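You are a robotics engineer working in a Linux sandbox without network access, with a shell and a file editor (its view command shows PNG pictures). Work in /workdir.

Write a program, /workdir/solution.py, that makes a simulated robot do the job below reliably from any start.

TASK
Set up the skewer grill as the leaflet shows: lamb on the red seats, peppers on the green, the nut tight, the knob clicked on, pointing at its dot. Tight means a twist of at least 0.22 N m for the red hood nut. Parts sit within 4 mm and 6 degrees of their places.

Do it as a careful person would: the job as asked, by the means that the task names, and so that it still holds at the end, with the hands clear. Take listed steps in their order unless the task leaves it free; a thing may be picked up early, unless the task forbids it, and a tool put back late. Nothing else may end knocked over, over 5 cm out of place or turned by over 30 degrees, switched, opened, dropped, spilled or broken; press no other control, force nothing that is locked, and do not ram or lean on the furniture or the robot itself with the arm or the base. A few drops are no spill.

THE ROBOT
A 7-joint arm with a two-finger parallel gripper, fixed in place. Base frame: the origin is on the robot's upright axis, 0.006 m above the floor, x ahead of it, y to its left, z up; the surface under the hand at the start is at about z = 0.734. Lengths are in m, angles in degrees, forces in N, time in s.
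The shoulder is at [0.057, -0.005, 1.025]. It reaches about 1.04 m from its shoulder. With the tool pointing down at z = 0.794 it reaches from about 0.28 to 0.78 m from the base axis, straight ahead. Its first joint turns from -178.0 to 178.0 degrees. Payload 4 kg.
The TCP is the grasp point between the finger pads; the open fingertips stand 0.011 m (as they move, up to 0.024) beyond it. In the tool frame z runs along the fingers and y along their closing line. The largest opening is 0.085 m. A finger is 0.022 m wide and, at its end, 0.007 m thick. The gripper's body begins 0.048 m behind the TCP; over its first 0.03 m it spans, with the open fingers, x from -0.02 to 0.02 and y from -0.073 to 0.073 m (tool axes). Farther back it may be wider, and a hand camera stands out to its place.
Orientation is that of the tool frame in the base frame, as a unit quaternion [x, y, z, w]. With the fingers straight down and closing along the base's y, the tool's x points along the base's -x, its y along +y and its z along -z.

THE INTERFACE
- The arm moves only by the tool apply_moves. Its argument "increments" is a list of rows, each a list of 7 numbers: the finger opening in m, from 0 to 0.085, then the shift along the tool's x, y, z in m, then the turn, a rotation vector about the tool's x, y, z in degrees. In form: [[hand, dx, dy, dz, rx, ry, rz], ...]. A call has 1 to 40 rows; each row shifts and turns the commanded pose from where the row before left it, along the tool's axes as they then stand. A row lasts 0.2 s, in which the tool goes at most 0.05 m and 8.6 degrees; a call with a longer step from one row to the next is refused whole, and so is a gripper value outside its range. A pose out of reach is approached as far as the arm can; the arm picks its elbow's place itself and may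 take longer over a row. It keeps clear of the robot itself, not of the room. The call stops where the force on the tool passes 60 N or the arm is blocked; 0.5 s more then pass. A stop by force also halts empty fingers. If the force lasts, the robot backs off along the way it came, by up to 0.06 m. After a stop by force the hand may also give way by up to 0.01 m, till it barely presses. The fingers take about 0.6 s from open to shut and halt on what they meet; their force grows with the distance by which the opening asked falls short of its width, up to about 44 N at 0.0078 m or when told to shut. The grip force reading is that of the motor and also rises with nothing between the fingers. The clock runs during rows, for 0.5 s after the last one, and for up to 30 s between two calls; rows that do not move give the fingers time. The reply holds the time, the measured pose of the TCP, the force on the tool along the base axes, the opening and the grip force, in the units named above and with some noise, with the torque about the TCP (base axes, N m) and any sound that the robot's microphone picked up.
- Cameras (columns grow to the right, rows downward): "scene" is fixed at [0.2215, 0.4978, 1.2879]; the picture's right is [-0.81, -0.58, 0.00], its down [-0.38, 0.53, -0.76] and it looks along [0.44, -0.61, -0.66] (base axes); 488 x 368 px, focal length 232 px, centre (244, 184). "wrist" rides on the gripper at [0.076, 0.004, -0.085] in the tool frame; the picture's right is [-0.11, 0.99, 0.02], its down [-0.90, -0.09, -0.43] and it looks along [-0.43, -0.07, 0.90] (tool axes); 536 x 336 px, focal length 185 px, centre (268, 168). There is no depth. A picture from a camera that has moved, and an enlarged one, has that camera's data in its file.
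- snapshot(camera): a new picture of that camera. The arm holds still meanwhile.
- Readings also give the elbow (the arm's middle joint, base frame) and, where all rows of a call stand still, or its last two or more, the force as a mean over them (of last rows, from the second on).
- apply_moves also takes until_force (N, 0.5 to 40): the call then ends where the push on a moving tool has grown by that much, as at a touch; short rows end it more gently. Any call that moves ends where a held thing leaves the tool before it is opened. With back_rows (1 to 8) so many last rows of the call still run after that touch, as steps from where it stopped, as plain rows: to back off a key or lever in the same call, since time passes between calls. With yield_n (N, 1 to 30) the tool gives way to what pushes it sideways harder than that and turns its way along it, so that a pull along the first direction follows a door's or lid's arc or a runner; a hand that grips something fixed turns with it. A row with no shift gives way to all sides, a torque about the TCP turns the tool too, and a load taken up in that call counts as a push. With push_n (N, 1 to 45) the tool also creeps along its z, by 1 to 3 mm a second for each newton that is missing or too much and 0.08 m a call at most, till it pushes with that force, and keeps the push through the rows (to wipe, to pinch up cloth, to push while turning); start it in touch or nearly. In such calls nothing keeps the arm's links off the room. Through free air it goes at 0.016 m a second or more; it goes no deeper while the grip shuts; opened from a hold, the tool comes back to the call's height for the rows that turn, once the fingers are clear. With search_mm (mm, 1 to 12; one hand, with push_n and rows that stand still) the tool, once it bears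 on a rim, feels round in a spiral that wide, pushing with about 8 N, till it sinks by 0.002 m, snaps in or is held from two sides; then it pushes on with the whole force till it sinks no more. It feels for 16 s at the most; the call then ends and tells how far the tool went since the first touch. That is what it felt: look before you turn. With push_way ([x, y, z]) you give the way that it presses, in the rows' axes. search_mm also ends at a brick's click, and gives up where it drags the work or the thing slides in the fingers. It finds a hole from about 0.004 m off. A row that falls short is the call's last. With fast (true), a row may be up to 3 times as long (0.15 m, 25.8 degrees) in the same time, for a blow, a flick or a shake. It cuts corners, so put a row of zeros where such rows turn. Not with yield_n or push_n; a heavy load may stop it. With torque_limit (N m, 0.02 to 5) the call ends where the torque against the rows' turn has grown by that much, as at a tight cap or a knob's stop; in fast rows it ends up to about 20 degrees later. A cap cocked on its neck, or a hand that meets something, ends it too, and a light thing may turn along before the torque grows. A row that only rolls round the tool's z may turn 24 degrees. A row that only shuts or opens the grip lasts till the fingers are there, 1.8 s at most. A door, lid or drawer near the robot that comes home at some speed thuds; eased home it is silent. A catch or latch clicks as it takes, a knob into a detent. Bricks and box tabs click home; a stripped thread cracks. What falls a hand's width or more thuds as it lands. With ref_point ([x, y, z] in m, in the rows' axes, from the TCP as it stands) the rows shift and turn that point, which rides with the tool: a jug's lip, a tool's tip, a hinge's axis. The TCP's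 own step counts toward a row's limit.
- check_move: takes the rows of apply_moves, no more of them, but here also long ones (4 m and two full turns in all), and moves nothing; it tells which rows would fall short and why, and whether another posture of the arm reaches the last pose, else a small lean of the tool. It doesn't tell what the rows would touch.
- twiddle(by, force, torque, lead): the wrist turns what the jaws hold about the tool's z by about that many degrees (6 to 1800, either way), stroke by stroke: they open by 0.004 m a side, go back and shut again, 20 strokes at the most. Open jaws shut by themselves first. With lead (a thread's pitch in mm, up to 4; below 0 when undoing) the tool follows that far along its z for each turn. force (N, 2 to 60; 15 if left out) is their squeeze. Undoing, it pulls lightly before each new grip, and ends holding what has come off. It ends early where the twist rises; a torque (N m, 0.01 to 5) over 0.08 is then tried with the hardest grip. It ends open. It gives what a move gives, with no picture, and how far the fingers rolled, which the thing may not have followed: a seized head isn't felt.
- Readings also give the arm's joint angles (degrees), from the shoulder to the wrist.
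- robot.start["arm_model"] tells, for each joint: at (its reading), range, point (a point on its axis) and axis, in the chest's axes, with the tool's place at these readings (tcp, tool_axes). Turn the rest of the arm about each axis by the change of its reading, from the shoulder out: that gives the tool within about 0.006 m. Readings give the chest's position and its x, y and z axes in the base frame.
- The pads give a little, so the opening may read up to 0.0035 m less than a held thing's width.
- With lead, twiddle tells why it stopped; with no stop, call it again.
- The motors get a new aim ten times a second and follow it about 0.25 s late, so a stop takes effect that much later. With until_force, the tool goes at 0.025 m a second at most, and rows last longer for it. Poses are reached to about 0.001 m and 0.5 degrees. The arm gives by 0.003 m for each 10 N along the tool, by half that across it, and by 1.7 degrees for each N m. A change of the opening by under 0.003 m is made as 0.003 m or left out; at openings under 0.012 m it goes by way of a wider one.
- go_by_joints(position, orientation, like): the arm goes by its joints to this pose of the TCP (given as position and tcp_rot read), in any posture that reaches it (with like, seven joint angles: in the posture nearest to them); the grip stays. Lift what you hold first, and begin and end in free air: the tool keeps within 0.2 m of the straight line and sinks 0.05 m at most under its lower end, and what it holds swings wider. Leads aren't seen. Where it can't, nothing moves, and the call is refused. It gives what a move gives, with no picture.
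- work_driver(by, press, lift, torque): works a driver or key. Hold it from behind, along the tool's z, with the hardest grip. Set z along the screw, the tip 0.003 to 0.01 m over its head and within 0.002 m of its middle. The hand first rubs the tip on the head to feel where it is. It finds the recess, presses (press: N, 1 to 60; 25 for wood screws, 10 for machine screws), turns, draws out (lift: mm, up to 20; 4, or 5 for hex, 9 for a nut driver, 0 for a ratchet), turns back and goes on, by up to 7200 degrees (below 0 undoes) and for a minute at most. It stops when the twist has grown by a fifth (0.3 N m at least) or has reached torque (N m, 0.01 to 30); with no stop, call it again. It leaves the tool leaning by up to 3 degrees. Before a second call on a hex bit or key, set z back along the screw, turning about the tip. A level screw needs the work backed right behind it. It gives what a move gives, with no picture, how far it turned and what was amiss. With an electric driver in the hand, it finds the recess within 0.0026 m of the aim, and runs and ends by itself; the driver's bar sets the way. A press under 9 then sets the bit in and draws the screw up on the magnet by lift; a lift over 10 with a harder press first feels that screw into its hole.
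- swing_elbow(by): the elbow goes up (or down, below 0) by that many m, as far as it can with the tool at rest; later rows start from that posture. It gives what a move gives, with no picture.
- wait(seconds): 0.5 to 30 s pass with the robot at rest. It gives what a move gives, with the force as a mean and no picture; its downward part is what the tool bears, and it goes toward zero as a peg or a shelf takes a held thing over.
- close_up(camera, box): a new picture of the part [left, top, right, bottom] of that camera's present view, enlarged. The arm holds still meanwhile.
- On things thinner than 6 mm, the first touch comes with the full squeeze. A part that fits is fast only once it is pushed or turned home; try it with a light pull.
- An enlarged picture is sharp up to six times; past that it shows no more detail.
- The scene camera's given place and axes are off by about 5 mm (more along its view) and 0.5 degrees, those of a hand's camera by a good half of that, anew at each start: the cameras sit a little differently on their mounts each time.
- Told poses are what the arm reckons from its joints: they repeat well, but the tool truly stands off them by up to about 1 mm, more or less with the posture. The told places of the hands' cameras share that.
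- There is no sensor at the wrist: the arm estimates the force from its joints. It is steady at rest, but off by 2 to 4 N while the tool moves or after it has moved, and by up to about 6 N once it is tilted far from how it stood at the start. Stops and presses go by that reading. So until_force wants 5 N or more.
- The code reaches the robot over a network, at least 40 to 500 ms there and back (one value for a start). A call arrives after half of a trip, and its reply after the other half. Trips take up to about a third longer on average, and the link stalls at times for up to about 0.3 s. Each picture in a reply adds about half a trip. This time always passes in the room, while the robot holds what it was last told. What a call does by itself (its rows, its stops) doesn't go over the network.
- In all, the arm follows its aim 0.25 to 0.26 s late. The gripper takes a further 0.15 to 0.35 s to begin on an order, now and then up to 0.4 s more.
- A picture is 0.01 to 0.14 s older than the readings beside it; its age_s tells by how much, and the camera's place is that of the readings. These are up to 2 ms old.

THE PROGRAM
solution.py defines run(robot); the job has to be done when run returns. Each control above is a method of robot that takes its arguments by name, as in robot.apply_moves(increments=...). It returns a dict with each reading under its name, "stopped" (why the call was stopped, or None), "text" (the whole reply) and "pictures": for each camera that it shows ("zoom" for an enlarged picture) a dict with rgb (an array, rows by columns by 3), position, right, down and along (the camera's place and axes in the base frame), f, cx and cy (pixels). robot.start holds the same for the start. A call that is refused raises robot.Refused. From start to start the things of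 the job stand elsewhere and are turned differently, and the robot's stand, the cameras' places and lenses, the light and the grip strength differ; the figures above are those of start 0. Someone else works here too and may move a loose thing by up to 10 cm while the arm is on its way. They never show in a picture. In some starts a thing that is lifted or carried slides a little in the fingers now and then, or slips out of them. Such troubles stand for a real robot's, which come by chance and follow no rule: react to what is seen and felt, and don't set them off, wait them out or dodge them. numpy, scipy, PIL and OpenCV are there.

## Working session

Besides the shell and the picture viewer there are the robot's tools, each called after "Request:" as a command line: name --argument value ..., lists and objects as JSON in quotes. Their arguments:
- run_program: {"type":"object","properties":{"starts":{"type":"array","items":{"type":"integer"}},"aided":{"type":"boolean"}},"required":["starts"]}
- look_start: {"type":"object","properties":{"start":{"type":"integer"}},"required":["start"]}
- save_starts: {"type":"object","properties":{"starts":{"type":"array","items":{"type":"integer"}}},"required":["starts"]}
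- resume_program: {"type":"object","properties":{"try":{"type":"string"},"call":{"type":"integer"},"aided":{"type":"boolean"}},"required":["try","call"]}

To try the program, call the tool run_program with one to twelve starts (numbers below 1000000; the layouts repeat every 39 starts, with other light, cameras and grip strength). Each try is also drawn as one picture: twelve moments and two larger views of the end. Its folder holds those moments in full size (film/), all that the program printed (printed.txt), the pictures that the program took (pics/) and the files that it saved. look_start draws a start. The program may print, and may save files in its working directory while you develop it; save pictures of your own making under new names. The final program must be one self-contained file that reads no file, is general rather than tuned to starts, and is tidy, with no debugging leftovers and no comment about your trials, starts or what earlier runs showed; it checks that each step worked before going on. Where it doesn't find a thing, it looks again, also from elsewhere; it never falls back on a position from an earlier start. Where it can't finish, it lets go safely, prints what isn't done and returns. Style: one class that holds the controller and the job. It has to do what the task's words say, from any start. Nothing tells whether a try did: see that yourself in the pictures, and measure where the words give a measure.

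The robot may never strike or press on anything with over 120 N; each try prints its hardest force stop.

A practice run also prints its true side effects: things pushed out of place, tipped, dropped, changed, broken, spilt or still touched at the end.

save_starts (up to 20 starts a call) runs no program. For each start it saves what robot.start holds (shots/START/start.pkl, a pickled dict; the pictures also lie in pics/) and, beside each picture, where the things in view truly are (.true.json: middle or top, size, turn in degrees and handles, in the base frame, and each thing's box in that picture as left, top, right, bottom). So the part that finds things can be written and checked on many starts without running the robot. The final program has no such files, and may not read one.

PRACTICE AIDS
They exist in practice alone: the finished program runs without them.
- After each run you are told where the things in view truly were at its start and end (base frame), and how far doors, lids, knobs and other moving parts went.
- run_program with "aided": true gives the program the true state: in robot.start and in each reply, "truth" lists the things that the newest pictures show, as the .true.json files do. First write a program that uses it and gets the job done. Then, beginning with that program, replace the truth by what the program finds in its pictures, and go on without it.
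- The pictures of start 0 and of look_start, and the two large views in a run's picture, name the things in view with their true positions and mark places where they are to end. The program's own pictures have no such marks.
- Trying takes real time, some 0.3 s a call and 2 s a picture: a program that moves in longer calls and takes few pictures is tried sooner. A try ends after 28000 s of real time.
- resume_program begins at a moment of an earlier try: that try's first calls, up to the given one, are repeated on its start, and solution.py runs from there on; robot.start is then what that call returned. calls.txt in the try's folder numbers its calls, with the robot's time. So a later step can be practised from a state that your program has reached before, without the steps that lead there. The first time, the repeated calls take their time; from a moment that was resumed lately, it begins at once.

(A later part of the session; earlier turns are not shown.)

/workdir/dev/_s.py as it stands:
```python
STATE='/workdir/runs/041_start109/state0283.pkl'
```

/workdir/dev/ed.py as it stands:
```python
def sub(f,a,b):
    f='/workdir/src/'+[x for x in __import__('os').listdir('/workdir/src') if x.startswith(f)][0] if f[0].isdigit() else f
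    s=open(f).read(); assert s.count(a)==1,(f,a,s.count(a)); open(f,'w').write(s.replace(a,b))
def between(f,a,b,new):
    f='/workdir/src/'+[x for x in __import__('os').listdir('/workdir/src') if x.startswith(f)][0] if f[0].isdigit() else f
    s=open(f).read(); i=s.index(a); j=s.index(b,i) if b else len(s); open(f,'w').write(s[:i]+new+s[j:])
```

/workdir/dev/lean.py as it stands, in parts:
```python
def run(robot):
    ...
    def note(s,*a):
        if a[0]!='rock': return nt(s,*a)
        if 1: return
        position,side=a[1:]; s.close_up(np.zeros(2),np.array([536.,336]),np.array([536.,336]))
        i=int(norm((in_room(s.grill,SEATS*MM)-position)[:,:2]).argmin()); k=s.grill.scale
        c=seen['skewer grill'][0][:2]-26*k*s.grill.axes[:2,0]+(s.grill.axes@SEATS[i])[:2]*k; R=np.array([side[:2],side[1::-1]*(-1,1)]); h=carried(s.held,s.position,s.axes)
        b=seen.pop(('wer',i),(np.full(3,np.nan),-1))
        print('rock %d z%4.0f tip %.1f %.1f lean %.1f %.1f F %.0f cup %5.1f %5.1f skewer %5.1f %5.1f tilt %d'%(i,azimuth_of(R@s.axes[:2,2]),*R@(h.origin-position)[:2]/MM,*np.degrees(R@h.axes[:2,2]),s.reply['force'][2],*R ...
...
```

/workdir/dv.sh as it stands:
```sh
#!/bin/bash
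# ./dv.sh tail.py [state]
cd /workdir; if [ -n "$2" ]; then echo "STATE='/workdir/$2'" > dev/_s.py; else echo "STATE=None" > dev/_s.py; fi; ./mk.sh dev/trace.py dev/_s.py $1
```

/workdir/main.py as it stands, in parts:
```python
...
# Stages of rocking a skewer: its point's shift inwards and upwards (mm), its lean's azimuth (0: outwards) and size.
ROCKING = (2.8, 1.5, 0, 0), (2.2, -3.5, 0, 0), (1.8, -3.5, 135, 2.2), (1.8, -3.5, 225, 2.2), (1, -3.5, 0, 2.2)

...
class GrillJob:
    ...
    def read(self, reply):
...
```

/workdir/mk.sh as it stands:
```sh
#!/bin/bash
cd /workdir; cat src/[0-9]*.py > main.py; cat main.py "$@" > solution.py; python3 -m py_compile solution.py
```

```bash
cd /workdir && grep -A8 "^# \(34[5-9]\|350\) " runs/047_start109/texts.txt | grep "^#\|^position: \|tcp_rot\|^force:\|^finger_gap" | cut -c1-120 | paste - - - - - | cut -c1-250; ./lg -a 340 352 047_start109 | cut -c1-110; grep -l "passed its limit" runs/*/log.txt; for f in $(grep -l "passed its limit" runs/0[2-4]*/log.txt); do grep -m2 -B3 -A1 "passed its limit" $f | sed 's/  */ /g' | cut -c1-90; done | head -50
```

```text
# 345 apply_moves {'increments': (8, [0.0, 0.0007, -0.0001, 0.0018, -0.3902, 0.2723, 0.2211]), 'until_force': 6} 	position: [0.3789, 0.0968, 0.815]	tcp_rot: [0.505, 0.829, -0.099, 0.217]	force: [-0.4, -0.5, 0.2]	finger_gap: 0.0419
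# 346 wait {'seconds': 0.5} 	position: [0.3791, 0.0973, 0.8149]	tcp_rot: [0.505, 0.829, -0.099, 0.217]	force: [-0.1, -0.3, 0.6]	finger_gap: 0.0419
# 347 apply_moves {'increments': (7, [0.0, 0.0008, -0.0001, 0.0015, 0.0, 0.0, 0.0]), 'until_force': 6} 	position: [0.3793, 0.0965, 0.8033]	tcp_rot: [0.506, 0.829, -0.099, 0.218]	force: [1.0, -0.2, 2.1]	finger_gap: 0.0419
# 348 apply_moves {'increments': (5, [0.0, 0.0008, -0.0001, 0.0015, 0.0, 0.0, 0.0]), 'until_force': 6} 	position: [0.3791, 0.0964, 0.8016]	tcp_rot: [0.506, 0.829, -0.099, 0.216]	force: [0.7, -0.4, 2.0]	finger_gap: 0.0419
# 349 apply_moves {'increments': (1, [0.0509, 0.0, 0.0, 0.0, 0.0, 0.0, 0.0])} 	position: [0.3791, 0.0963, 0.8015]	tcp_rot: [0.506, 0.829, -0.099, 0.216]	force: [1.7, -0.7, 0.3]	finger_gap: 0.0505
# 350 apply_moves {'increments': (5, [0.0509, -0.0, -0.0, -0.011, 0.0, 0.0, 0.0])} 	position: [0.3641, 0.1179, 0.8506]	tcp_rot: [0.505, 0.83, -0.099, 0.216]	force: [0.6, -0.3, 0.2]	finger_gap: 0.0505
== 047_start109 761/1049 refused 0
#343 hold 0.71 [-0.6 -1.4 -1.2] [3.2 -2.2 -1.7]
#344 grill 0.63 833 [0.2 -1.1 0.]
call 348 apply_moves {'stopped': 'stopped in row 3: the force on the tool passed its limit at 60 N (the readin
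#348 height 0.22
call 349 apply_moves {'stops so far': '1, the hardest at 60 N'} F [1.7, -0.7, 0.3]
call 350 apply_moves {'stops so far': '1, the hardest at 60 N'} F [0.6, -0.3, 0.2]
call 351 wait {'stops so far': '1, the hardest at 60 N'} F [0.5, -0.3, 0.2]
#352 sits cup 0.8 [-0.89 -0.334 0.293] 0.27
#352 PLAN guard [0.648 0.445 0.732] -7.95 [0. 0. 0.041] [-0.788 0. -0.616]
call 353 go_by_joints {'stops so far': '1, the hardest at 60 N'} F [0.9, 0.0, 0.6]
call 354 go_by_joints {'stops so far': '1, the hardest at 60 N'} F [-0.6, 0.7, 1.8]
call 355 apply_moves {'stops so far': '1, the hardest at 60 N'} F [-0.2, 0.2, 1.9]
runs/021_start17/log.txt
runs/024_start64/log.txt
runs/030_start56/log.txt
runs/047_start109/log.txt
722/497 #279 hold 0.61 [-0.6 -0.477 -0.331] [ 0.262 -0.51 -0.087]
735/509 #284 hold 0.53 [-0.352 -0.739 -0.408] [ 1.3 -0.3 -0.4]
736/509 #285 grill 0.41 741 [1.3 0.3 0. ]
 call 289 apply_moves {'stopped': 'stopped in row 3: the force on the tool passed its limi
743/518 #289 height 0.38
320/232 #129 hold 0.8 [-0.493 -0.112 0.401] [ 0.364 -0.673 -0.112]
328/239 #133 hold 0.61 [-0.443 -0.972 -0.643] [ 2.6 -0.2 -0.8]
329/239 #134 grill 0.55 567 [-0.59 0.583 0. ]
 call 138 apply_moves {'stopped': 'stopped in row 4: the force on the tool passed its limi
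337/248 #138 height 1.97
 call 139 apply_moves {'stopped': 'stopped in row 1: the force on the tool passed its limi
 call 140 apply_moves {'stops so far': '2, the hardest at 60 N'} F [0.8, 1.9, -0.2]
747/437 #270 hold 0.79 [ 0.304 -0.633 0.182] [-0.065 -0.154 0.024]
758/446 #274 hold 0.74 [-1.6 1.7 0.2] [-3.8 -0.8 1.2]
760/446 #275 grill 0.53 784 [ 0.8 -1.3 0. ]
 call 279 apply_moves {'stopped': 'stopped in row 4: the force on the tool passed its limi
770/454 #279 height 0.82
115/589 #339 hold 0.83 [-0.502 -0.025 0.637] [-0.172 -0.338 0.112]
127/598 #343 hold 0.71 [-0.6 -1.4 -1.2] [ 3.2 -2.2 -1.7]
128/598 #344 grill 0.63 833 [ 0.2 -1.1 0. ]
 call 348 apply_moves {'stopped': 'stopped in row 3: the force on the tool passed its limi
138/606 #348 height 0.22
```

```bash
cd /workdir && python - <<'E'
exec(open('dev/ed.py').read())
sub('00','(1.8, -3.5, 135, 2.2), (1.8, -3.5, 225, 2.2), (1, -3.5, 0, 2.2)','(2, -3.5, 135, 1.9), (2, -3.5, 225, 1.9), (1.2, -3.5, 0, 2)')
s=open('dev/lean.py').read()
s=s.replace("        if 1: return\n","")
open('dev/lean.py','w').write(s)
E
./dv.sh dev/lean.py && python -c "import solution"
```

```text
(no output)
```

Request:
run_program --starts '[84,111,115,82]' --aided true

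```text
start 84: the program ran to its end; ended at 1444 s after 934 calls; force stops 0; side effects: none; picture: runs/048_start84/film.png
truly, at the start (base frame, m): skewer grill middle [0.416, 0.297, 0.859], turned -87.0 degrees; drip cup middle [0.314, 0.667, 0.767], turned -59.0 degrees; drip cup middle [0.352, 0.581, 0.767], turned -168.0 degrees; drip cup middle [0.299, 0.516, 0.767], turned -150.0 degrees; drip cup middle [0.398, 0.649, 0.767], turned -179.0 degrees; drip cup middle [0.412, 0.545, 0.767], turned 172.0 degrees; drip cup middle [0.379, 0.488, 0.767], turned 85.0 degrees; lamb skewer middle [0.583, 0.153, 0.829], turned -83.0 degrees; pepper skewer middle [0.599, 0.015, 0.829], turned -83.0 degrees; lamb skewer middle [0.588, 0.107, 0.829], turned -83.0 degrees; pepper skewer middle [0.656, 0.001, 0.759], turned -22.0 degrees; lamb skewer middle [0.593, 0.061, 0.829], turned -83.0 degrees; pepper skewer middle [0.68, -0.108, 0.758], turned 163.0 degrees; heater guard middle [0.613, 0.753, 0.768], turned 165.0 degrees; grill hood middle [0.424, -0.034, 0.767], turned 138.0 degrees; red hood nut middle [0.487, 0.497, 0.763], turned -140.0 degrees
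truly, at the end (base frame, m): skewer grill middle [0.416, 0.296, 0.859], turned -88.0 degrees; drip cup middle [0.387, 0.262, 0.798], turned -90.0 degrees; drip cup middle [0.385, 0.328, 0.798], turned -38.0 degrees; drip cup middle [0.442, 0.363, 0.801], turned -122.0 degrees; drip cup middle [0.346, 0.792, 0.764], turned -119.0 degrees; lamb skewer middle [0.613, 0.308, 0.758], turned 8.0 degrees; pepper skewer middle [0.435, 0.377, 0.865], turned 144.0 degrees; lamb skewer middle [0.384, 0.332, 0.864], turned -56.0 degrees; pepper skewer middle [0.389, 0.264, 0.864], turned 105.0 degrees; lamb skewer middle [0.444, 0.235, 0.864], turned 113.0 degrees; heater guard middle [0.443, 0.298, 0.85], turned -69.0 degrees; grill hood middle [0.444, 0.298, 0.951], turned 157.0 degrees; red hood nut middle [0.443, 0.297, 0.978], turned -79.0 degrees; orange timer knob middle [0.312, 0.292, 0.786], turned -87.0 degrees
Not done: cup

start 111: the program ran to its end; ended at 1871 s after 968 calls; force stops 0; side effects: none; picture: runs/048_start111/film.png
truly, at the start (base frame, m): skewer grill middle [0.482, 0.06, 0.855], turned -90.0 degrees; drip cup middle [0.401, 0.428, 0.761], turned -174.0 degrees; drip cup middle [0.383, 0.331, 0.761], turned -137.0 degrees; drip cup middle [0.375, 0.266, 0.761], turned -23.0 degrees; drip cup middle [0.493, 0.398, 0.761], turned -18.0 degrees; drip cup middle [0.451, 0.315, 0.761], turned 168.0 degrees; drip cup middle [0.456, 0.221, 0.761], turned -138.0 degrees; lamb skewer middle [0.616, -0.141, 0.824], turned -102.0 degrees; pepper skewer middle [0.585, -0.283, 0.824], turned -102.0 degrees; lamb skewer middle [0.605, -0.192, 0.824], turned -116.0 degrees; pepper skewer middle [0.575, -0.329, 0.824],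 turned -102.0 degrees; lamb skewer middle [0.518, -0.207, 0.762], turned 169.0 degrees; pepper skewer middle [0.686, -0.373, 0.753], turned -58.0 degrees; heater guard middle [0.681, 0.303, 0.803], turned 36.0 degrees; grill hood middle [0.373, -0.272, 0.761], turned 2.0 degrees; red hood nut middle [0.563, 0.309, 0.757], turned 17.0 degrees
truly, at the end (base frame, m): skewer grill middle [0.483, 0.06, 0.855], turned -90.0 degrees; drip cup middle [0.51, 0.126, 0.793], turned -129.0 degrees; drip cup middle [0.453, 0.027, 0.793], turned 55.0 degrees; drip cup middle [0.453, 0.093, 0.793], turned 106.0 degrees; pepper skewer middle [0.51, 0.13, 0.86], turned 130.0 degrees; lamb skewer middle [0.45, 0.091, 0.86], turned 140.0 degrees; pepper skewer middle [0.448, 0.028, 0.86], turned -20.0 degrees; heater guard middle [0.51, 0.06, 0.845], turned 29.0 degrees; grill hood middle [0.51, 0.06, 0.948], turned 12.0 degrees; red hood nut middle [0.51, 0.059, 0.975], turned 101.0 degrees; orange timer knob middle [0.377, 0.06, 0.781], turned -91.0 degrees
Mishap: the nut was not gripped.
The grill is set up.

start 115: the program ran to its end; ended at 2194 s after 1410 calls; force stops 0; side effects: none; picture: runs/048_start115/film.png
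truly, at the start (base frame, m): skewer grill middle [0.609, -0.006, 0.861], turned -111.0 degrees; drip cup middle [0.489, 0.378, 0.757], turned -48.0 degrees; drip cup middle [0.479, 0.297, 0.767], turned -125.0 degrees; drip cup middle [0.501, 0.135, 0.767], turned 33.0 degrees; drip cup middle [0.517, 0.328, 0.767], turned 114.0 degrees; drip cup middle [0.569, 0.239, 0.767], turned 57.0 degrees; drip cup middle [0.632, 0.146, 0.767], turned -24.0 degrees; lamb skewer middle [0.741, -0.122, 0.756], turned -11.0 degrees; pepper skewer middle [0.712, -0.311, 0.758], turned 26.0 degrees; lamb skewer middle [0.646, -0.216, 0.83], turned -97.0 degrees; pepper skewer middle [0.698, -0.373, 0.759], turned 177.0 degrees; lamb skewer middle [0.751, -0.203, 0.757], turned -17.0 degrees; pepper skewer middle [0.549, -0.422, 0.769], turned 46.0 degrees; heater guard middle [0.639, 0.327, 0.82], turned 148.0 degrees; grill hood middle [0.458, -0.253, 0.767], turned 9.0 degrees; red hood nut middle [0.758, 0.222, 0.752], turned -117.0 degrees
truly, at the end (base frame, m): skewer grill middle [0.609, -0.006, 0.861], turned -111.0 degrees; drip cup middle [0.611, -0.078, 0.799], turned 124.0 degrees; drip cup middle [0.593, 0.037, 0.799], turned -106.0 degrees; drip cup middle [0.677, -0.068, 0.799], turned -3.0 degrees; drip cup middle [0.569, -0.026, 0.799], turned 142.0 degrees; lamb skewer middle [0.59, 0.037, 0.867], turned 116.0 degrees; pepper skewer middle [0.564, -0.027, 0.866], turned 49.0 degrees; lamb skewer middle [0.607, -0.081, 0.866], turned 7.0 degrees; pepper skewer middle [0.68, -0.071, 0.867], turned 35.0 degrees; heater guard middle [0.635, -0.015, 0.852], turned 110.0 degrees; grill hood middle [0.635, -0.014, 0.956], turned 40.0 degrees; red hood nut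 middle [0.635, -0.016, 0.984], turned 83.0 degrees; orange timer knob middle [0.509, 0.033, 0.787], turned -110.0 degrees
Mishap: the lamb skewer is not where it was.
Mishap: the lamb skewer is not where it was.
Mishap: the pepper skewer is not where it was.
Mishap: the pepper skewer is not where it was.
Mishap: the hood was not gripped.
The grill is set up.

start 82: the program ran to its end; ended at 1390 s after 949 calls; force stops 0; side effects: none; picture: runs/048_start82/film.png
truly, at the start (base frame, m): skewer grill middle [0.557, 0.019, 0.857], turned -119.0 degrees; drip cup middle [0.482, 0.349, 0.774], turned 159.0 degrees; drip cup middle [0.478, 0.221, 0.774], turned 64.0 degrees; drip cup middle [0.569, 0.312, 0.774], turned -168.0 degrees; drip cup middle [0.663, 0.387, 0.763], turned -86.0 degrees; drip cup middle [0.585, 0.259, 0.774], turned -130.0 degrees; drip cup middle [0.558, 0.164, 0.774], turned -99.0 degrees; lamb skewer middle [0.597, -0.168, 0.829], turned -114.0 degrees; pepper skewer middle [0.563, -0.246, 0.829], turned -114.0 degrees; lamb skewer middle [0.662, -0.236, 0.764], turned -5.0 degrees; pepper skewer middle [0.527, -0.324, 0.829], turned -114.0 degrees; lamb skewer middle [0.546, -0.285, 0.829], turned -114.0 degrees; pepper skewer middle [0.628, -0.364, 0.765], turned 121.0 degrees; heater guard middle [0.798, 0.313, 0.81], turned -133.0 degrees; grill hood middle [0.385, -0.163, 0.772], turned 47.0 degrees; red hood nut middle [0.631, 0.233, 0.77], turned 129.0 degrees
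truly, at the end (base frame, m): skewer grill middle [0.558, 0.018, 0.857], turned -120.0 degrees; drip cup middle [0.549, -0.046, 0.801], turned -44.0 degrees; drip cup middle [0.519, 0.004, 0.801], turned -111.0 degrees; drip cup middle [0.61, -0.046, 0.801], turned -160.0 degrees; drip cup middle [0.548, 0.058, 0.801], turned -27.0 degrees; pepper skewer middle [0.611, -0.051, 0.862], turned 74.0 degrees; lamb skewer middle [0.547, -0.05, 0.862], turned 119.0 degrees; pepper skewer middle [0.515, 0.006, 0.862], turned -78.0 degrees; heater guard middle [0.58, 0.006, 0.849], turned -126.0 degrees; grill hood middle [0.579, 0.005, 0.942], turned 89.0 degrees; red hood nut middle [0.579, 0.006, 0.967], turned -76.0 degrees; orange timer knob middle [0.474, 0.065, 0.79], turned -120.0 degrees
Mishap: the hood was not gripped.
The grill is set up.
```

```bash
cd /workdir; for r in runs/048*; do echo $r; grep TRUE $r/log.txt | tail -6 | sed 's/  */ /g' | cut -d' ' -f2,4-14; done
```

```text
runs/048_start111
0 k1.04 cup -1.1 -0.2 skewer 2.7 -3.6 = 4.5 tilt 4
1 k1.04 cup -1.3 -0.8 skewer 2.7 2.2 = 3.4 tilt 4
2 k1.04 cup -1.3 0.6 skewer 2.8 -0.5 = 2.9 tilt 4
3 k1.04 cup -1.2 -0.1 skewer 2.9 1.1 = 3.1 tilt 4
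4 k1.04 cup -0.2 0.3 skewer 3.8 0.3 = 3.8 tilt 4
5 k1.04 cup -0.6 -0.3 skewer 1.0 2.9 = 3.1 tilt 4
runs/048_start115
0 k1.06 cup -1.2 -0.4 skewer 3.9 -0.2 = 3.9 tilt 4
1 k1.06 cup -1.3 -0.1 skewer 2.9 -2.7 = 4.0 tilt 4
2 k1.06 cup -0.8 -0.1 skewer 3.4 0.4 = 3.4 tilt 4
3 k1.06 cup 0.2 0.3 skewer 3.5 1.8 = 3.9 tilt 4
4 k1.06 cup -0.4 -0.0 skewer 4.4 -1.4 = 4.6 tilt 4
5 k1.06 cup -0.3 -0.8 skewer 1.5 1.5 = 2.2 tilt 3
runs/048_start82
0 k0.95 cup -0.4 1.4 skewer 3.6 -0.6 = 3.7 tilt 4
1 k0.95 cup -0.5 -0.7 skewer 3.9 -0.5 = 4.0 tilt 4
2 k0.95 cup -0.2 0.1 skewer 4.6 -1.5 = 4.8 tilt 4
3 k0.95 cup -0.8 -1.5 skewer 4.2 -0.5 = 4.2 tilt 4
4 k0.95 cup -0.6 -0.3 skewer 2.2 -3.3 = 4.0 tilt 4
5 k0.95 cup 0.1 0.5 skewer -4.7 2.1 = 5.2 tilt 4
runs/048_start84
0 k1.03 cup 0.2 -0.6 skewer -2.6 -1.2 = 2.9 tilt 3
1 k1.03 cup 0.4 0.1 skewer -3.7 -1.7 = 4.1 tilt 4
2 k1.03 cup 0.1 -0.9 skewer 2.3 3.6 = 4.3 tilt 4
3 k1.03 cup -0.0 0.5 skewer 3.0 3.3 = 4.4 tilt 4
4 k1.03 cup 0.0 -2.2 skewer 14.4 4.1 = 14.9 tilt 14
5 k1.03 cup -0.2 -0.9 skewer 2.5 -4.0 = 4.7 tilt 4
```

```bash
cd /workdir && ./lg -a 640 940 048_start84 | grep -v "^rock" | cut -c1-120 | head -20; echo; grep -v "^rock\|state saved" runs/048_start84/log.txt | sed 's/  */ /g' | grep -v "'touch'" | tail -58 | cut -c1-120; for r in runs/048*; do echo $r; grep TRUE $r/log.txt | tail -12 | head -6 | sed 's/  */ /g' | cut -d' ' -f3,9,10,12,14 | paste -s -d'|'; done
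```

```text
== 048_start84 2027/1444 refused 0
#651 inspect 0.52 [0.504 -0.219 -0.] -0.17
#651 sits guard 0.65 [1.2 -0.8 0.5] 0.08
#651 sits pepper 0.63 [0.7 0.1 1.6] 2.06
#651 sits lamb 0.55 [0.1 0.1 1.1] 2.14
#651 sits pepper 0.64 [-0. 0.4 1.7] 2.73
#651 sits lamb 0.64 [-0.1 0.1 1.8] 2.92
#651 sits pepper 0.63 [0.7 -0.1 1.8] 3.83
#651 sits lamb 0.61 [-0.1 -0.3 1.6] 1.75
#651 PLAN hood [0.425 -0.035 0.751] -10.23 [0. 0. 0.19] [-0. 0. -1.]
#657 pregrasp 0.55 0.52 [0.055 0.129 0.234]
#667 hold 0.62 [-0.079 -0.341 -0.825] [0.09 0.253 0.]
#675 hold 0.64 [-0.057 0.033 -0.087] [0.009 0.211 0.]
call 682 apply_moves {'stopped': 'touch'} F [-1.8, -2.2, -1.0]
#682 height 0.44
#689 sits hood 0.67 [-0.357 -0.316 0.576] 0.25
#689 PLAN nut [0.488 0.498 0.75] -9.53 [0. 0. 0.226] [-0. 0. -1.]
#696 pregrasp 0.65 0.6 [-0.265 -0.087 0.76]
#703 hold 0.68 [-0.989 -0.206 0.418] [0.522 -0.301 0.002]
#707 hold 0.6 [-0.427 -0.01 0.552] [0.336 -0.33 -0.]

TRUE 5 t918 k1.03 cup -0.4 -0.8 skewer 2.3 -1.7 = 2.8 tilt 2 yaw -56 cupyaw 173
1360/918 #651 inspect 0.52 [ 0.504 -0.219 -0. ] -0.17
1360/918 #651 sits guard 0.65 [ 1.2 -0.8 0.5] 0.08
1361/918 #651 sits pepper skewer 0.63 [0.7 0.1 1.6] 2.06
1361/918 #651 sits lamb skewer 0.55 [0.1 0.1 1.1] 2.14
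1362/918 #651 sits pepper skewer 0.64 [-0. 0.4 1.7] 2.73
1362/918 #651 sits lamb skewer 0.64 [-0.1 0.1 1.8] 2.92
1362/918 #651 sits pepper skewer 0.63 [ 0.7 -0.1 1.8] 3.83
1363/918 #651 sits lamb skewer 0.61 [-0.1 -0.3 1.6] 1.75
1363/918 #651 PLAN hood [ 0.425 -0.035 0.751] -10.23 [0. 0. 0.19] [-0. 0. -1.]
1370/928 #657 pregrasp 0.55 0.52 [0.055 0.129 0.234]
1382/940 #667 hold 0.62 [-0.079 -0.341 -0.825] [0.09 0.253 0. ]
1394/949 #675 hold 0.64 [-0.057 0.033 -0.087] [0.009 0.211 0. ]
1407/960 #682 height 0.44
1413/964 #689 sits hood 0.67 [-0.357 -0.316 0.576] 0.25
1413/964 #689 PLAN nut [0.488 0.498 0.75 ] -9.53 [0. 0. 0.226] [-0. 0. -1.]
1419/971 #696 pregrasp 0.65 0.6 [-0.265 -0.087 0.76 ]
1429/983 #703 hold 0.68 [-0.989 -0.206 0.418] [ 0.522 -0.301 0.002]
1435/989 #707 hold 0.6 [-0.427 -0.01 0.552] [ 0.336 -0.33 -0. ]
1437/989 #708 grill 0.54 287 [-0.479 -0.443 0. ]
1447/996 #712 height -1.39
 call 713 apply_moves {'stopped': 'stopped in row 6: it sank and bears again, or is held from two sides; the commanded p
1468/1005 #714 searched -1.4
1471/1009 #718 sits nut 0.65 [ 0.204 -0.995 0.277] 1.53
1473/1011 #721 sits nut 0.68 [ 0.33 -0.984 0.556] 2.43
 call 818 apply_moves {'stopped': 'stopped in row 3: the torque grew by the amount asked; the commanded pose is now the 
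 call 822 apply_moves {'stopped': 'stopped in row 3: the torque grew by the amount asked; the commanded pose is now the 
 call 826 apply_moves {'stopped': 'stopped in row 3: the torque grew by the amount asked; the commanded pose is now the 
1837/1255 #831 sits nut 0.64 [ 0.1 -1. 0.7] 0.48
1838/1255 #831 PLAN knob [0.514 0.444 0.751] -2.55 [0.127 0. 0.032] [-0.407 0. -0.914]
1846/1264 #838 pregrasp 0.62 0.59 [ 0.049 -0.061 -0.495]
1857/1276 #845 hold 0.7 [-0.402 -0.258 0.787] [3.2 1.5 1.9]
1870/1286 #850 hold 0.64 [-0.71 -0.051 0.519] [ 0.2 -2. 0.7]
1872/1286 #851 grill 0.29 435 [ 1.9 -0.9 0. ]
1879/1294 #854 height 9.37
 call 855 apply_moves {'stopped': 'stopped in row 6: it sank and bears again, or is held from two sides; the commanded p
1891/1298 #856 searched 0.64
1895/1302 #860 sits knob 0.71 [-0.106 -0.914 0.544] 2.27
1918/1323 #872 pointer 0.68 [-0.4 -0.3 1.7] -2.69
1964/1376 #894 pointer 0.7 [-0.4 -0.7 1.5] 0.08
1980/1398 #899 top [-0.018 0.453 -0.58 ] 3.76 [-0.375 0. -0.927]
 call 901 apply_moves {'heard': 'snap'} F [0.0, -2.8, 21.8]
TRUE 0 t1433 k1.03 cup 0.2 -0.6 skewer -2.6 -1.2 = 2.9 tilt 3 yaw 105 cupyaw 57
TRUE 1 t1433 k1.03 cup 0.4 0.1 skewer -3.7 -1.7 = 4.1 tilt 4 yaw 113 cupyaw 341
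TRUE 2 t1433 k1.03 cup 0.1 -0.9 skewer 2.3 3.6 = 4.3 tilt 4 yaw -177 cupyaw 197
TRUE 3 t1433 k1.03 cup -0.0 0.5 skewer 3.0 3.3 = 4.4 tilt 4 yaw -53 cupyaw 12
TRUE 4 t1433 k1.03 cup 0.0 -2.2 skewer 14.4 4.1 = 14.9 tilt 14 yaw 144 cupyaw 145
TRUE 5 t1433 k1.03 cup -0.2 -0.9 skewer 2.5 -4.0 = 4.7 tilt 4 yaw -56 cupyaw 169
2020/1433 #930 sits cup 0.53 [-1.6 -1.1 0.7] 1.73
2020/1433 #930 sits cup 0.53 [-0.9 -1.7 -0. ] 0.63
2020/1433 #930 sits cup 0.54 [-0.5 -1.9 -0.1] 1.09
2020/1433 #930 sits cup 0.16 [ 1.1 -0.7 -1.6] 1.46
2021/1433 #930 sits cup 0.44 [ 1.3 -0.5 0.7] 1.31
2021/1433 #930 sits cup 0.52 [ 0.1 -1.1 0.6] 0.6
2021/1433 #930 sits hood 0.53 [ 0.676 -0.906 0.328] 0.05
2022/1433 #930 sits nut 0.66 [ 0.1 -1.4 0.7] 0.5
2022/1433 #930 sits knob 0.59 [-0.515 -0.699 -0.025] 0.27
2027/1444 #932 END ['cup']
runs/048_start111
t1292 2.6 -1.8 3.2 2|t1292 3.1 2.1 3.8 4|t1292 3.0 -0.9 3.2 4|t1292 2.6 0.7 2.7 4|t1292 2.3 1.4 2.7 4|t1292 1.0 1.1 1.5 2
runs/048_start115
t1605 1.8 0.2 1.8 2|t1605 1.6 -2.0 2.6 3|t1605 2.9 -0.3 2.9 4|t1605 3.6 1.7 4.0 3|t1605 3.1 -1.0 3.2 3|t1605 0.1 -0.1 0.2 1
runs/048_start82
t847 0.8 0.3 0.9 2|t847 3.0 1.0 3.2 2|t847 3.6 -1.2 3.7 3|t847 4.0 0.5 4.0 4|t847 3.4 -1.2 3.6 4|t847 0.6 -0.8 1.0 2
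runs/048_start84
t918 2.0 0.8 2.2 2|t918 2.5 0.1 2.5 2|t918 3.0 0.4 3.0 3|t918 2.5 2.3 3.4 4|t918 4.1 2.5 4.8 4|t918 2.3 -1.7 2.8 2
```

View /workdir/runs/048_start84/film.png

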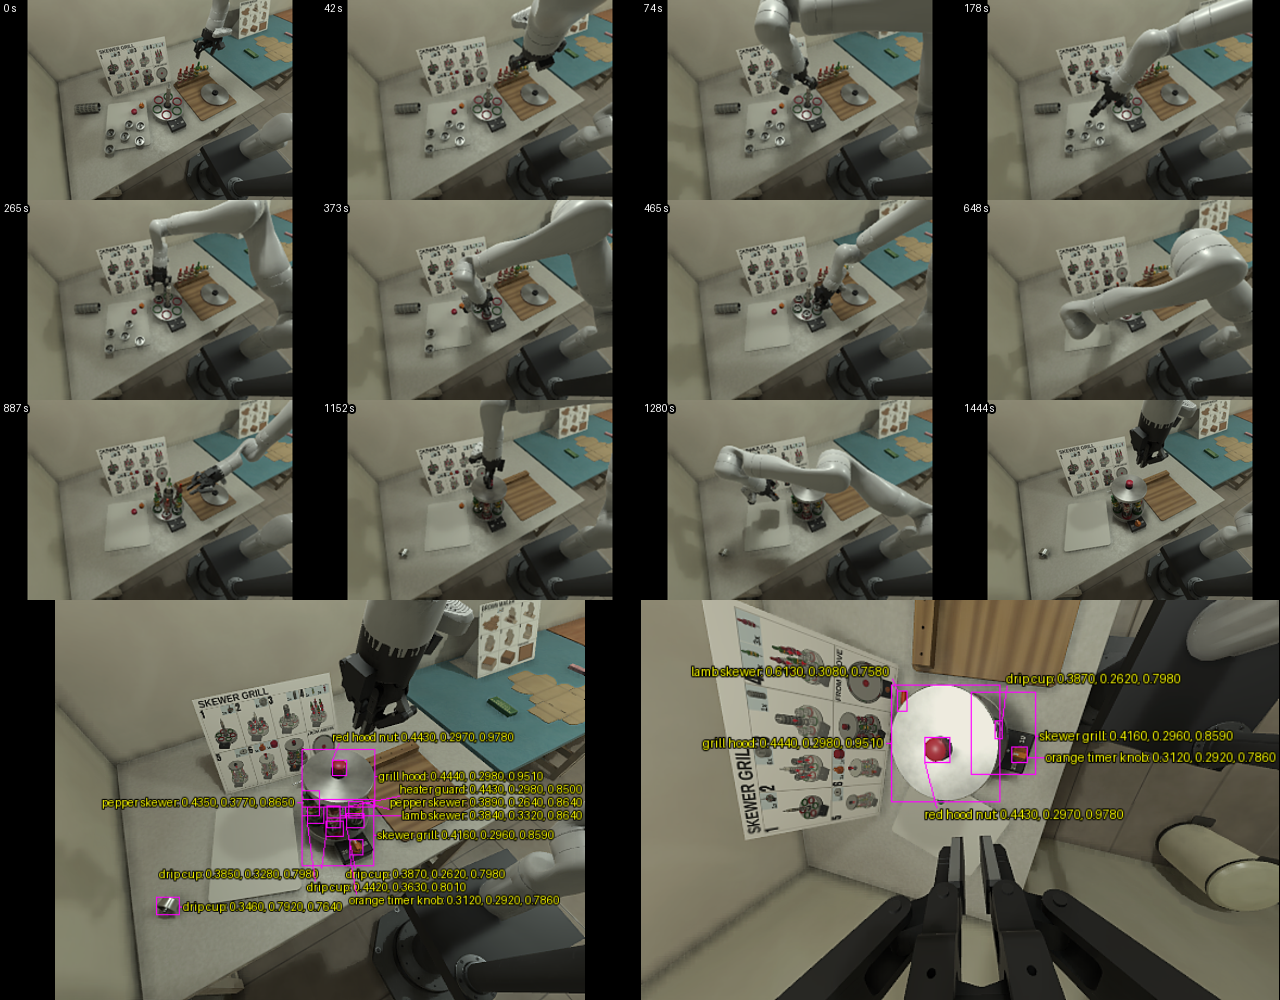

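```bash
cd /workdir; ls; ls runs | tail -20; wc -l src/*.py dev/release_040.py; ls runs/048_start84 runs/048_start84/film; ls runs/048_start84/pics | tail -60
```

```text
__pycache__
base.py
dev
dv.sh
final.py
lg
main.py
mk.sh
pics
runs
shots
solution.py
src
start0
tools.py
tx
v
039_start82
039_start83
040_start109
040_start111
040_start113
040_start115
040_start84
040_start85
041_start109
041_start113
042_start82
043_start109
044_start109
045_start109
046_start109
047_start109
048_start111
048_start115
048_start82
048_start84
    41 src/00_head.py
   250 src/10_geometry.py
   118 src/20_pictures.py
    89 src/30_shapes.py
   183 src/35_parts.py
    97 src/40_fit.py
   420 src/45_search.py
   314 src/50_arm.py
   191 src/60_survey.py
   122 src/65_plan.py
   383 src/70_job.py
  2168 dev/release_040.py
  4376 total
runs/048_start84:
calls.txt
film
film.png
fit0006_0.pkl
fit0012_0.pkl
fit0012_1.pkl
fit0012_2.pkl
fit0012_3.pkl
fit0012_4.pkl
fit0012_5.pkl
fit0048_0.pkl
fit0048_1.pkl
fit0052_0.pkl
fit0052_1.pkl
fit0056_0.pkl
fit0056_1.pkl
fit0060_0.pkl
fit0060_1.pkl
fit0064_0.pkl
fit0064_1.pkl
fit0088_0.pkl
fit0088_1.pkl
fit0088_2.pkl
fit0088_3.pkl
fit0088_4.pkl
fit0088_5.pkl
fit0112_0.pkl
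fit0112_1.pkl
fit0112_2.pkl
fit0112_3.pkl
fit0112_4.pkl
fit0112_5.pkl
fit0142_0.pkl
fit0142_1.pkl
fit0155_0.pkl
fit0163_0.pkl
fit0170_0.pkl
fit0170_1.pkl
fit0182_0.pkl
fit0190_0.pkl
fit0196_0.pkl
fit0196_1.pkl
fit0209_0.pkl
fit0217_0.pkl
fit0225_0.pkl
fit0225_1.pkl
fit0237_0.pkl
fit0245_0.pkl
fit0251_0.pkl
fit0251_1.pkl
fit0263_0.pkl
fit0271_0.pkl
fit0278_0.pkl
fit0278_1.pkl
fit0291_0.pkl
fit0299_0.pkl
fit0304_0.pkl
fit0304_1.pkl
fit0318_0.pkl
fit0328_0.pkl
fit0334_0.pkl
fit0334_1.pkl
fit0351_0.pkl
fit0375_0.pkl
fit0382_0.pkl
fit0382_1.pkl
fit0404_0.pkl
fit0428_0.pkl
fit0434_0.pkl
fit0434_1.pkl
fit0453_0.pkl
fit0477_0.pkl
fit0483_0.pkl
fit0483_1.pkl
fit0502_0.pkl
fit0526_0.pkl
fit0533_0.pkl
fit0533_1.pkl
fit0553_0.pkl
fit0577_0.pkl
fit0583_0.pkl
fit0583_1.pkl
fit0603_0.pkl
fit0627_0.pkl
fit0651_0.pkl
fit0651_1.pkl
fit0651_2.pkl
fit0651_3.pkl
fit0651_4.pkl
fit0651_5.pkl
fit0657_0.pkl
fit0657_1.pkl
fit0689_0.pkl
fit0696_0.pkl
fit0696_1.pkl
fit0708_0.pkl
fit0718_0.pkl
fit0721_0.pkl
fit0831_0.pkl
fit0838_0.pkl
fit0838_1.pkl
fit0851_0.pkl
fit0860_0.pkl
fit0872_0.pkl
fit0872_1.pkl
fit0872_2.pkl
fit0872_3.pkl
fit0872_4.pkl
fit0872_5.pkl
fit0894_0.pkl
fit0894_1.pkl
fit0894_2.pkl
fit0894_3.pkl
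fit0894_4.pkl
fit0894_5.pkl
fit0930_0.pkl
fit0930_1.pkl
fit0930_2.pkl
fit0930_3.pkl
fit0930_4.pkl
fit0930_5.pkl
log.txt
pics
printed.txt
solution.py
state0000.pkl
state0136.pkl
state0163.pkl
state0190.pkl
state0217.pkl
state0245.pkl
state0271.pkl
state0299.pkl
state0328.pkl
state0375.pkl
state0428.pkl
state0477.pkl
state0526.pkl
state0577.pkl
state0651.pkl
state0689.pkl
state0718.pkl
state0831.pkl
state0860.pkl
state0882.pkl
state0932.pkl
texts.txt
view0006.pkl
view0012.pkl
view0018.pkl
view0024.pkl
view0030.pkl
view0036.pkl
view0042.pkl
view0048.pkl
view0052.pkl
view0056.pkl
view0060.pkl
view0064.pkl
view0070.pkl
view0076.pkl
view0082.pkl
view0088.pkl
view0094.pkl
view0100.pkl
view0106.pkl
view0112.pkl
view0118.pkl
view0124.pkl
view0130.pkl
view0136.pkl
view0142.pkl
view0149.pkl
view0154.pkl
view0155.pkl
view0163.pkl
view0170.pkl
view0177.pkl
view0181.pkl
view0182.pkl
view0190.pkl
view0196.pkl
view0203.pkl
view0208.pkl
view0209.pkl
view0217.pkl
view0225.pkl
view0232.pkl
view0236.pkl
view0237.pkl
view0245.pkl
view0251.pkl
view0258.pkl
view0262.pkl
view0263.pkl
view0271.pkl
view0278.pkl
view0285.pkl
view0290.pkl
view0291.pkl
view0299.pkl
view0304.pkl
view0312.pkl
view0317.pkl
view0318.pkl
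view0328.pkl
view0334.pkl
view0342.pkl
view0346.pkl
view0350.pkl
view0351.pkl
view0370.pkl
view0375.pkl
view0382.pkl
view0390.pkl
view0399.pkl
view0403.pkl
view0404.pkl
view0423.pkl
view0428.pkl
view0434.pkl
view0442.pkl
view0448.pkl
view0452.pkl
view0453.pkl
view0472.pkl
view0477.pkl
view0483.pkl
view0491.pkl
view0497.pkl
view0501.pkl
view0502.pkl
view0521.pkl
view0526.pkl
view0533.pkl
view0541.pkl
view0546.pkl
view0552.pkl
view0553.pkl
view0572.pkl
view0577.pkl
view0583.pkl
view0591.pkl
view0597.pkl
view0602.pkl
view0603.pkl
view0622.pkl
view0627.pkl
view0633.pkl
view0639.pkl
view0645.pkl
view0651.pkl
view0657.pkl
view0667.pkl
view0675.pkl
view0677.pkl
view0689.pkl
view0696.pkl
view0703.pkl
view0707.pkl
view0708.pkl
view0718.pkl
view0721.pkl
view0831.pkl
view0838.pkl
view0845.pkl
view0850.pkl
view0851.pkl
view0860.pkl
view0864.pkl
view0868.pkl
view0872.pkl
view0886.pkl
view0890.pkl
view0894.pkl
view0912.pkl
view0918.pkl
view0924.pkl
view0930.pkl

runs/048_start84/film:
00_0s.png
01_42s.png
02_74s.png
03_178s.png
04_265s.png
05_373s.png
06_465s.png
07_648s.png
08_887s.png
09_1152s.png
10_1280s.png
11_1444s.png
904_zoom.json
904_zoom.png
913_zoom.json
913_zoom.png
916_zoom.json
916_zoom.png
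917_zoom.json
917_zoom.png
920_zoom.json
920_zoom.png
921_zoom.json
921_zoom.png
924_zoom.json
924_zoom.png
925_zoom.json
925_zoom.png
939_zoom.json
939_zoom.png
940_zoom.json
940_zoom.png
943_zoom.json
943_zoom.png
944_zoom.json
944_zoom.png
947_zoom.json
947_zoom.png
948_zoom.json
948_zoom.png
963_zoom.json
963_zoom.png
964_zoom.json
964_zoom.png
965_zoom.json
965_zoom.png
966_zoom.json
966_zoom.png
970_zoom.json
970_zoom.png
971_zoom.json
971_zoom.png
972_zoom.json
972_zoom.png
973_zoom.json
973_zoom.png
976_zoom.json
976_zoom.png
977_zoom.json
977_zoom.png
978_zoom.json
978_zoom.png
979_zoom.json
979_zoom.png
982_zoom.json
982_zoom.png
983_zoom.json
983_zoom.png
984_zoom.json
984_zoom.png
985_zoom.json
985_zoom.png
```

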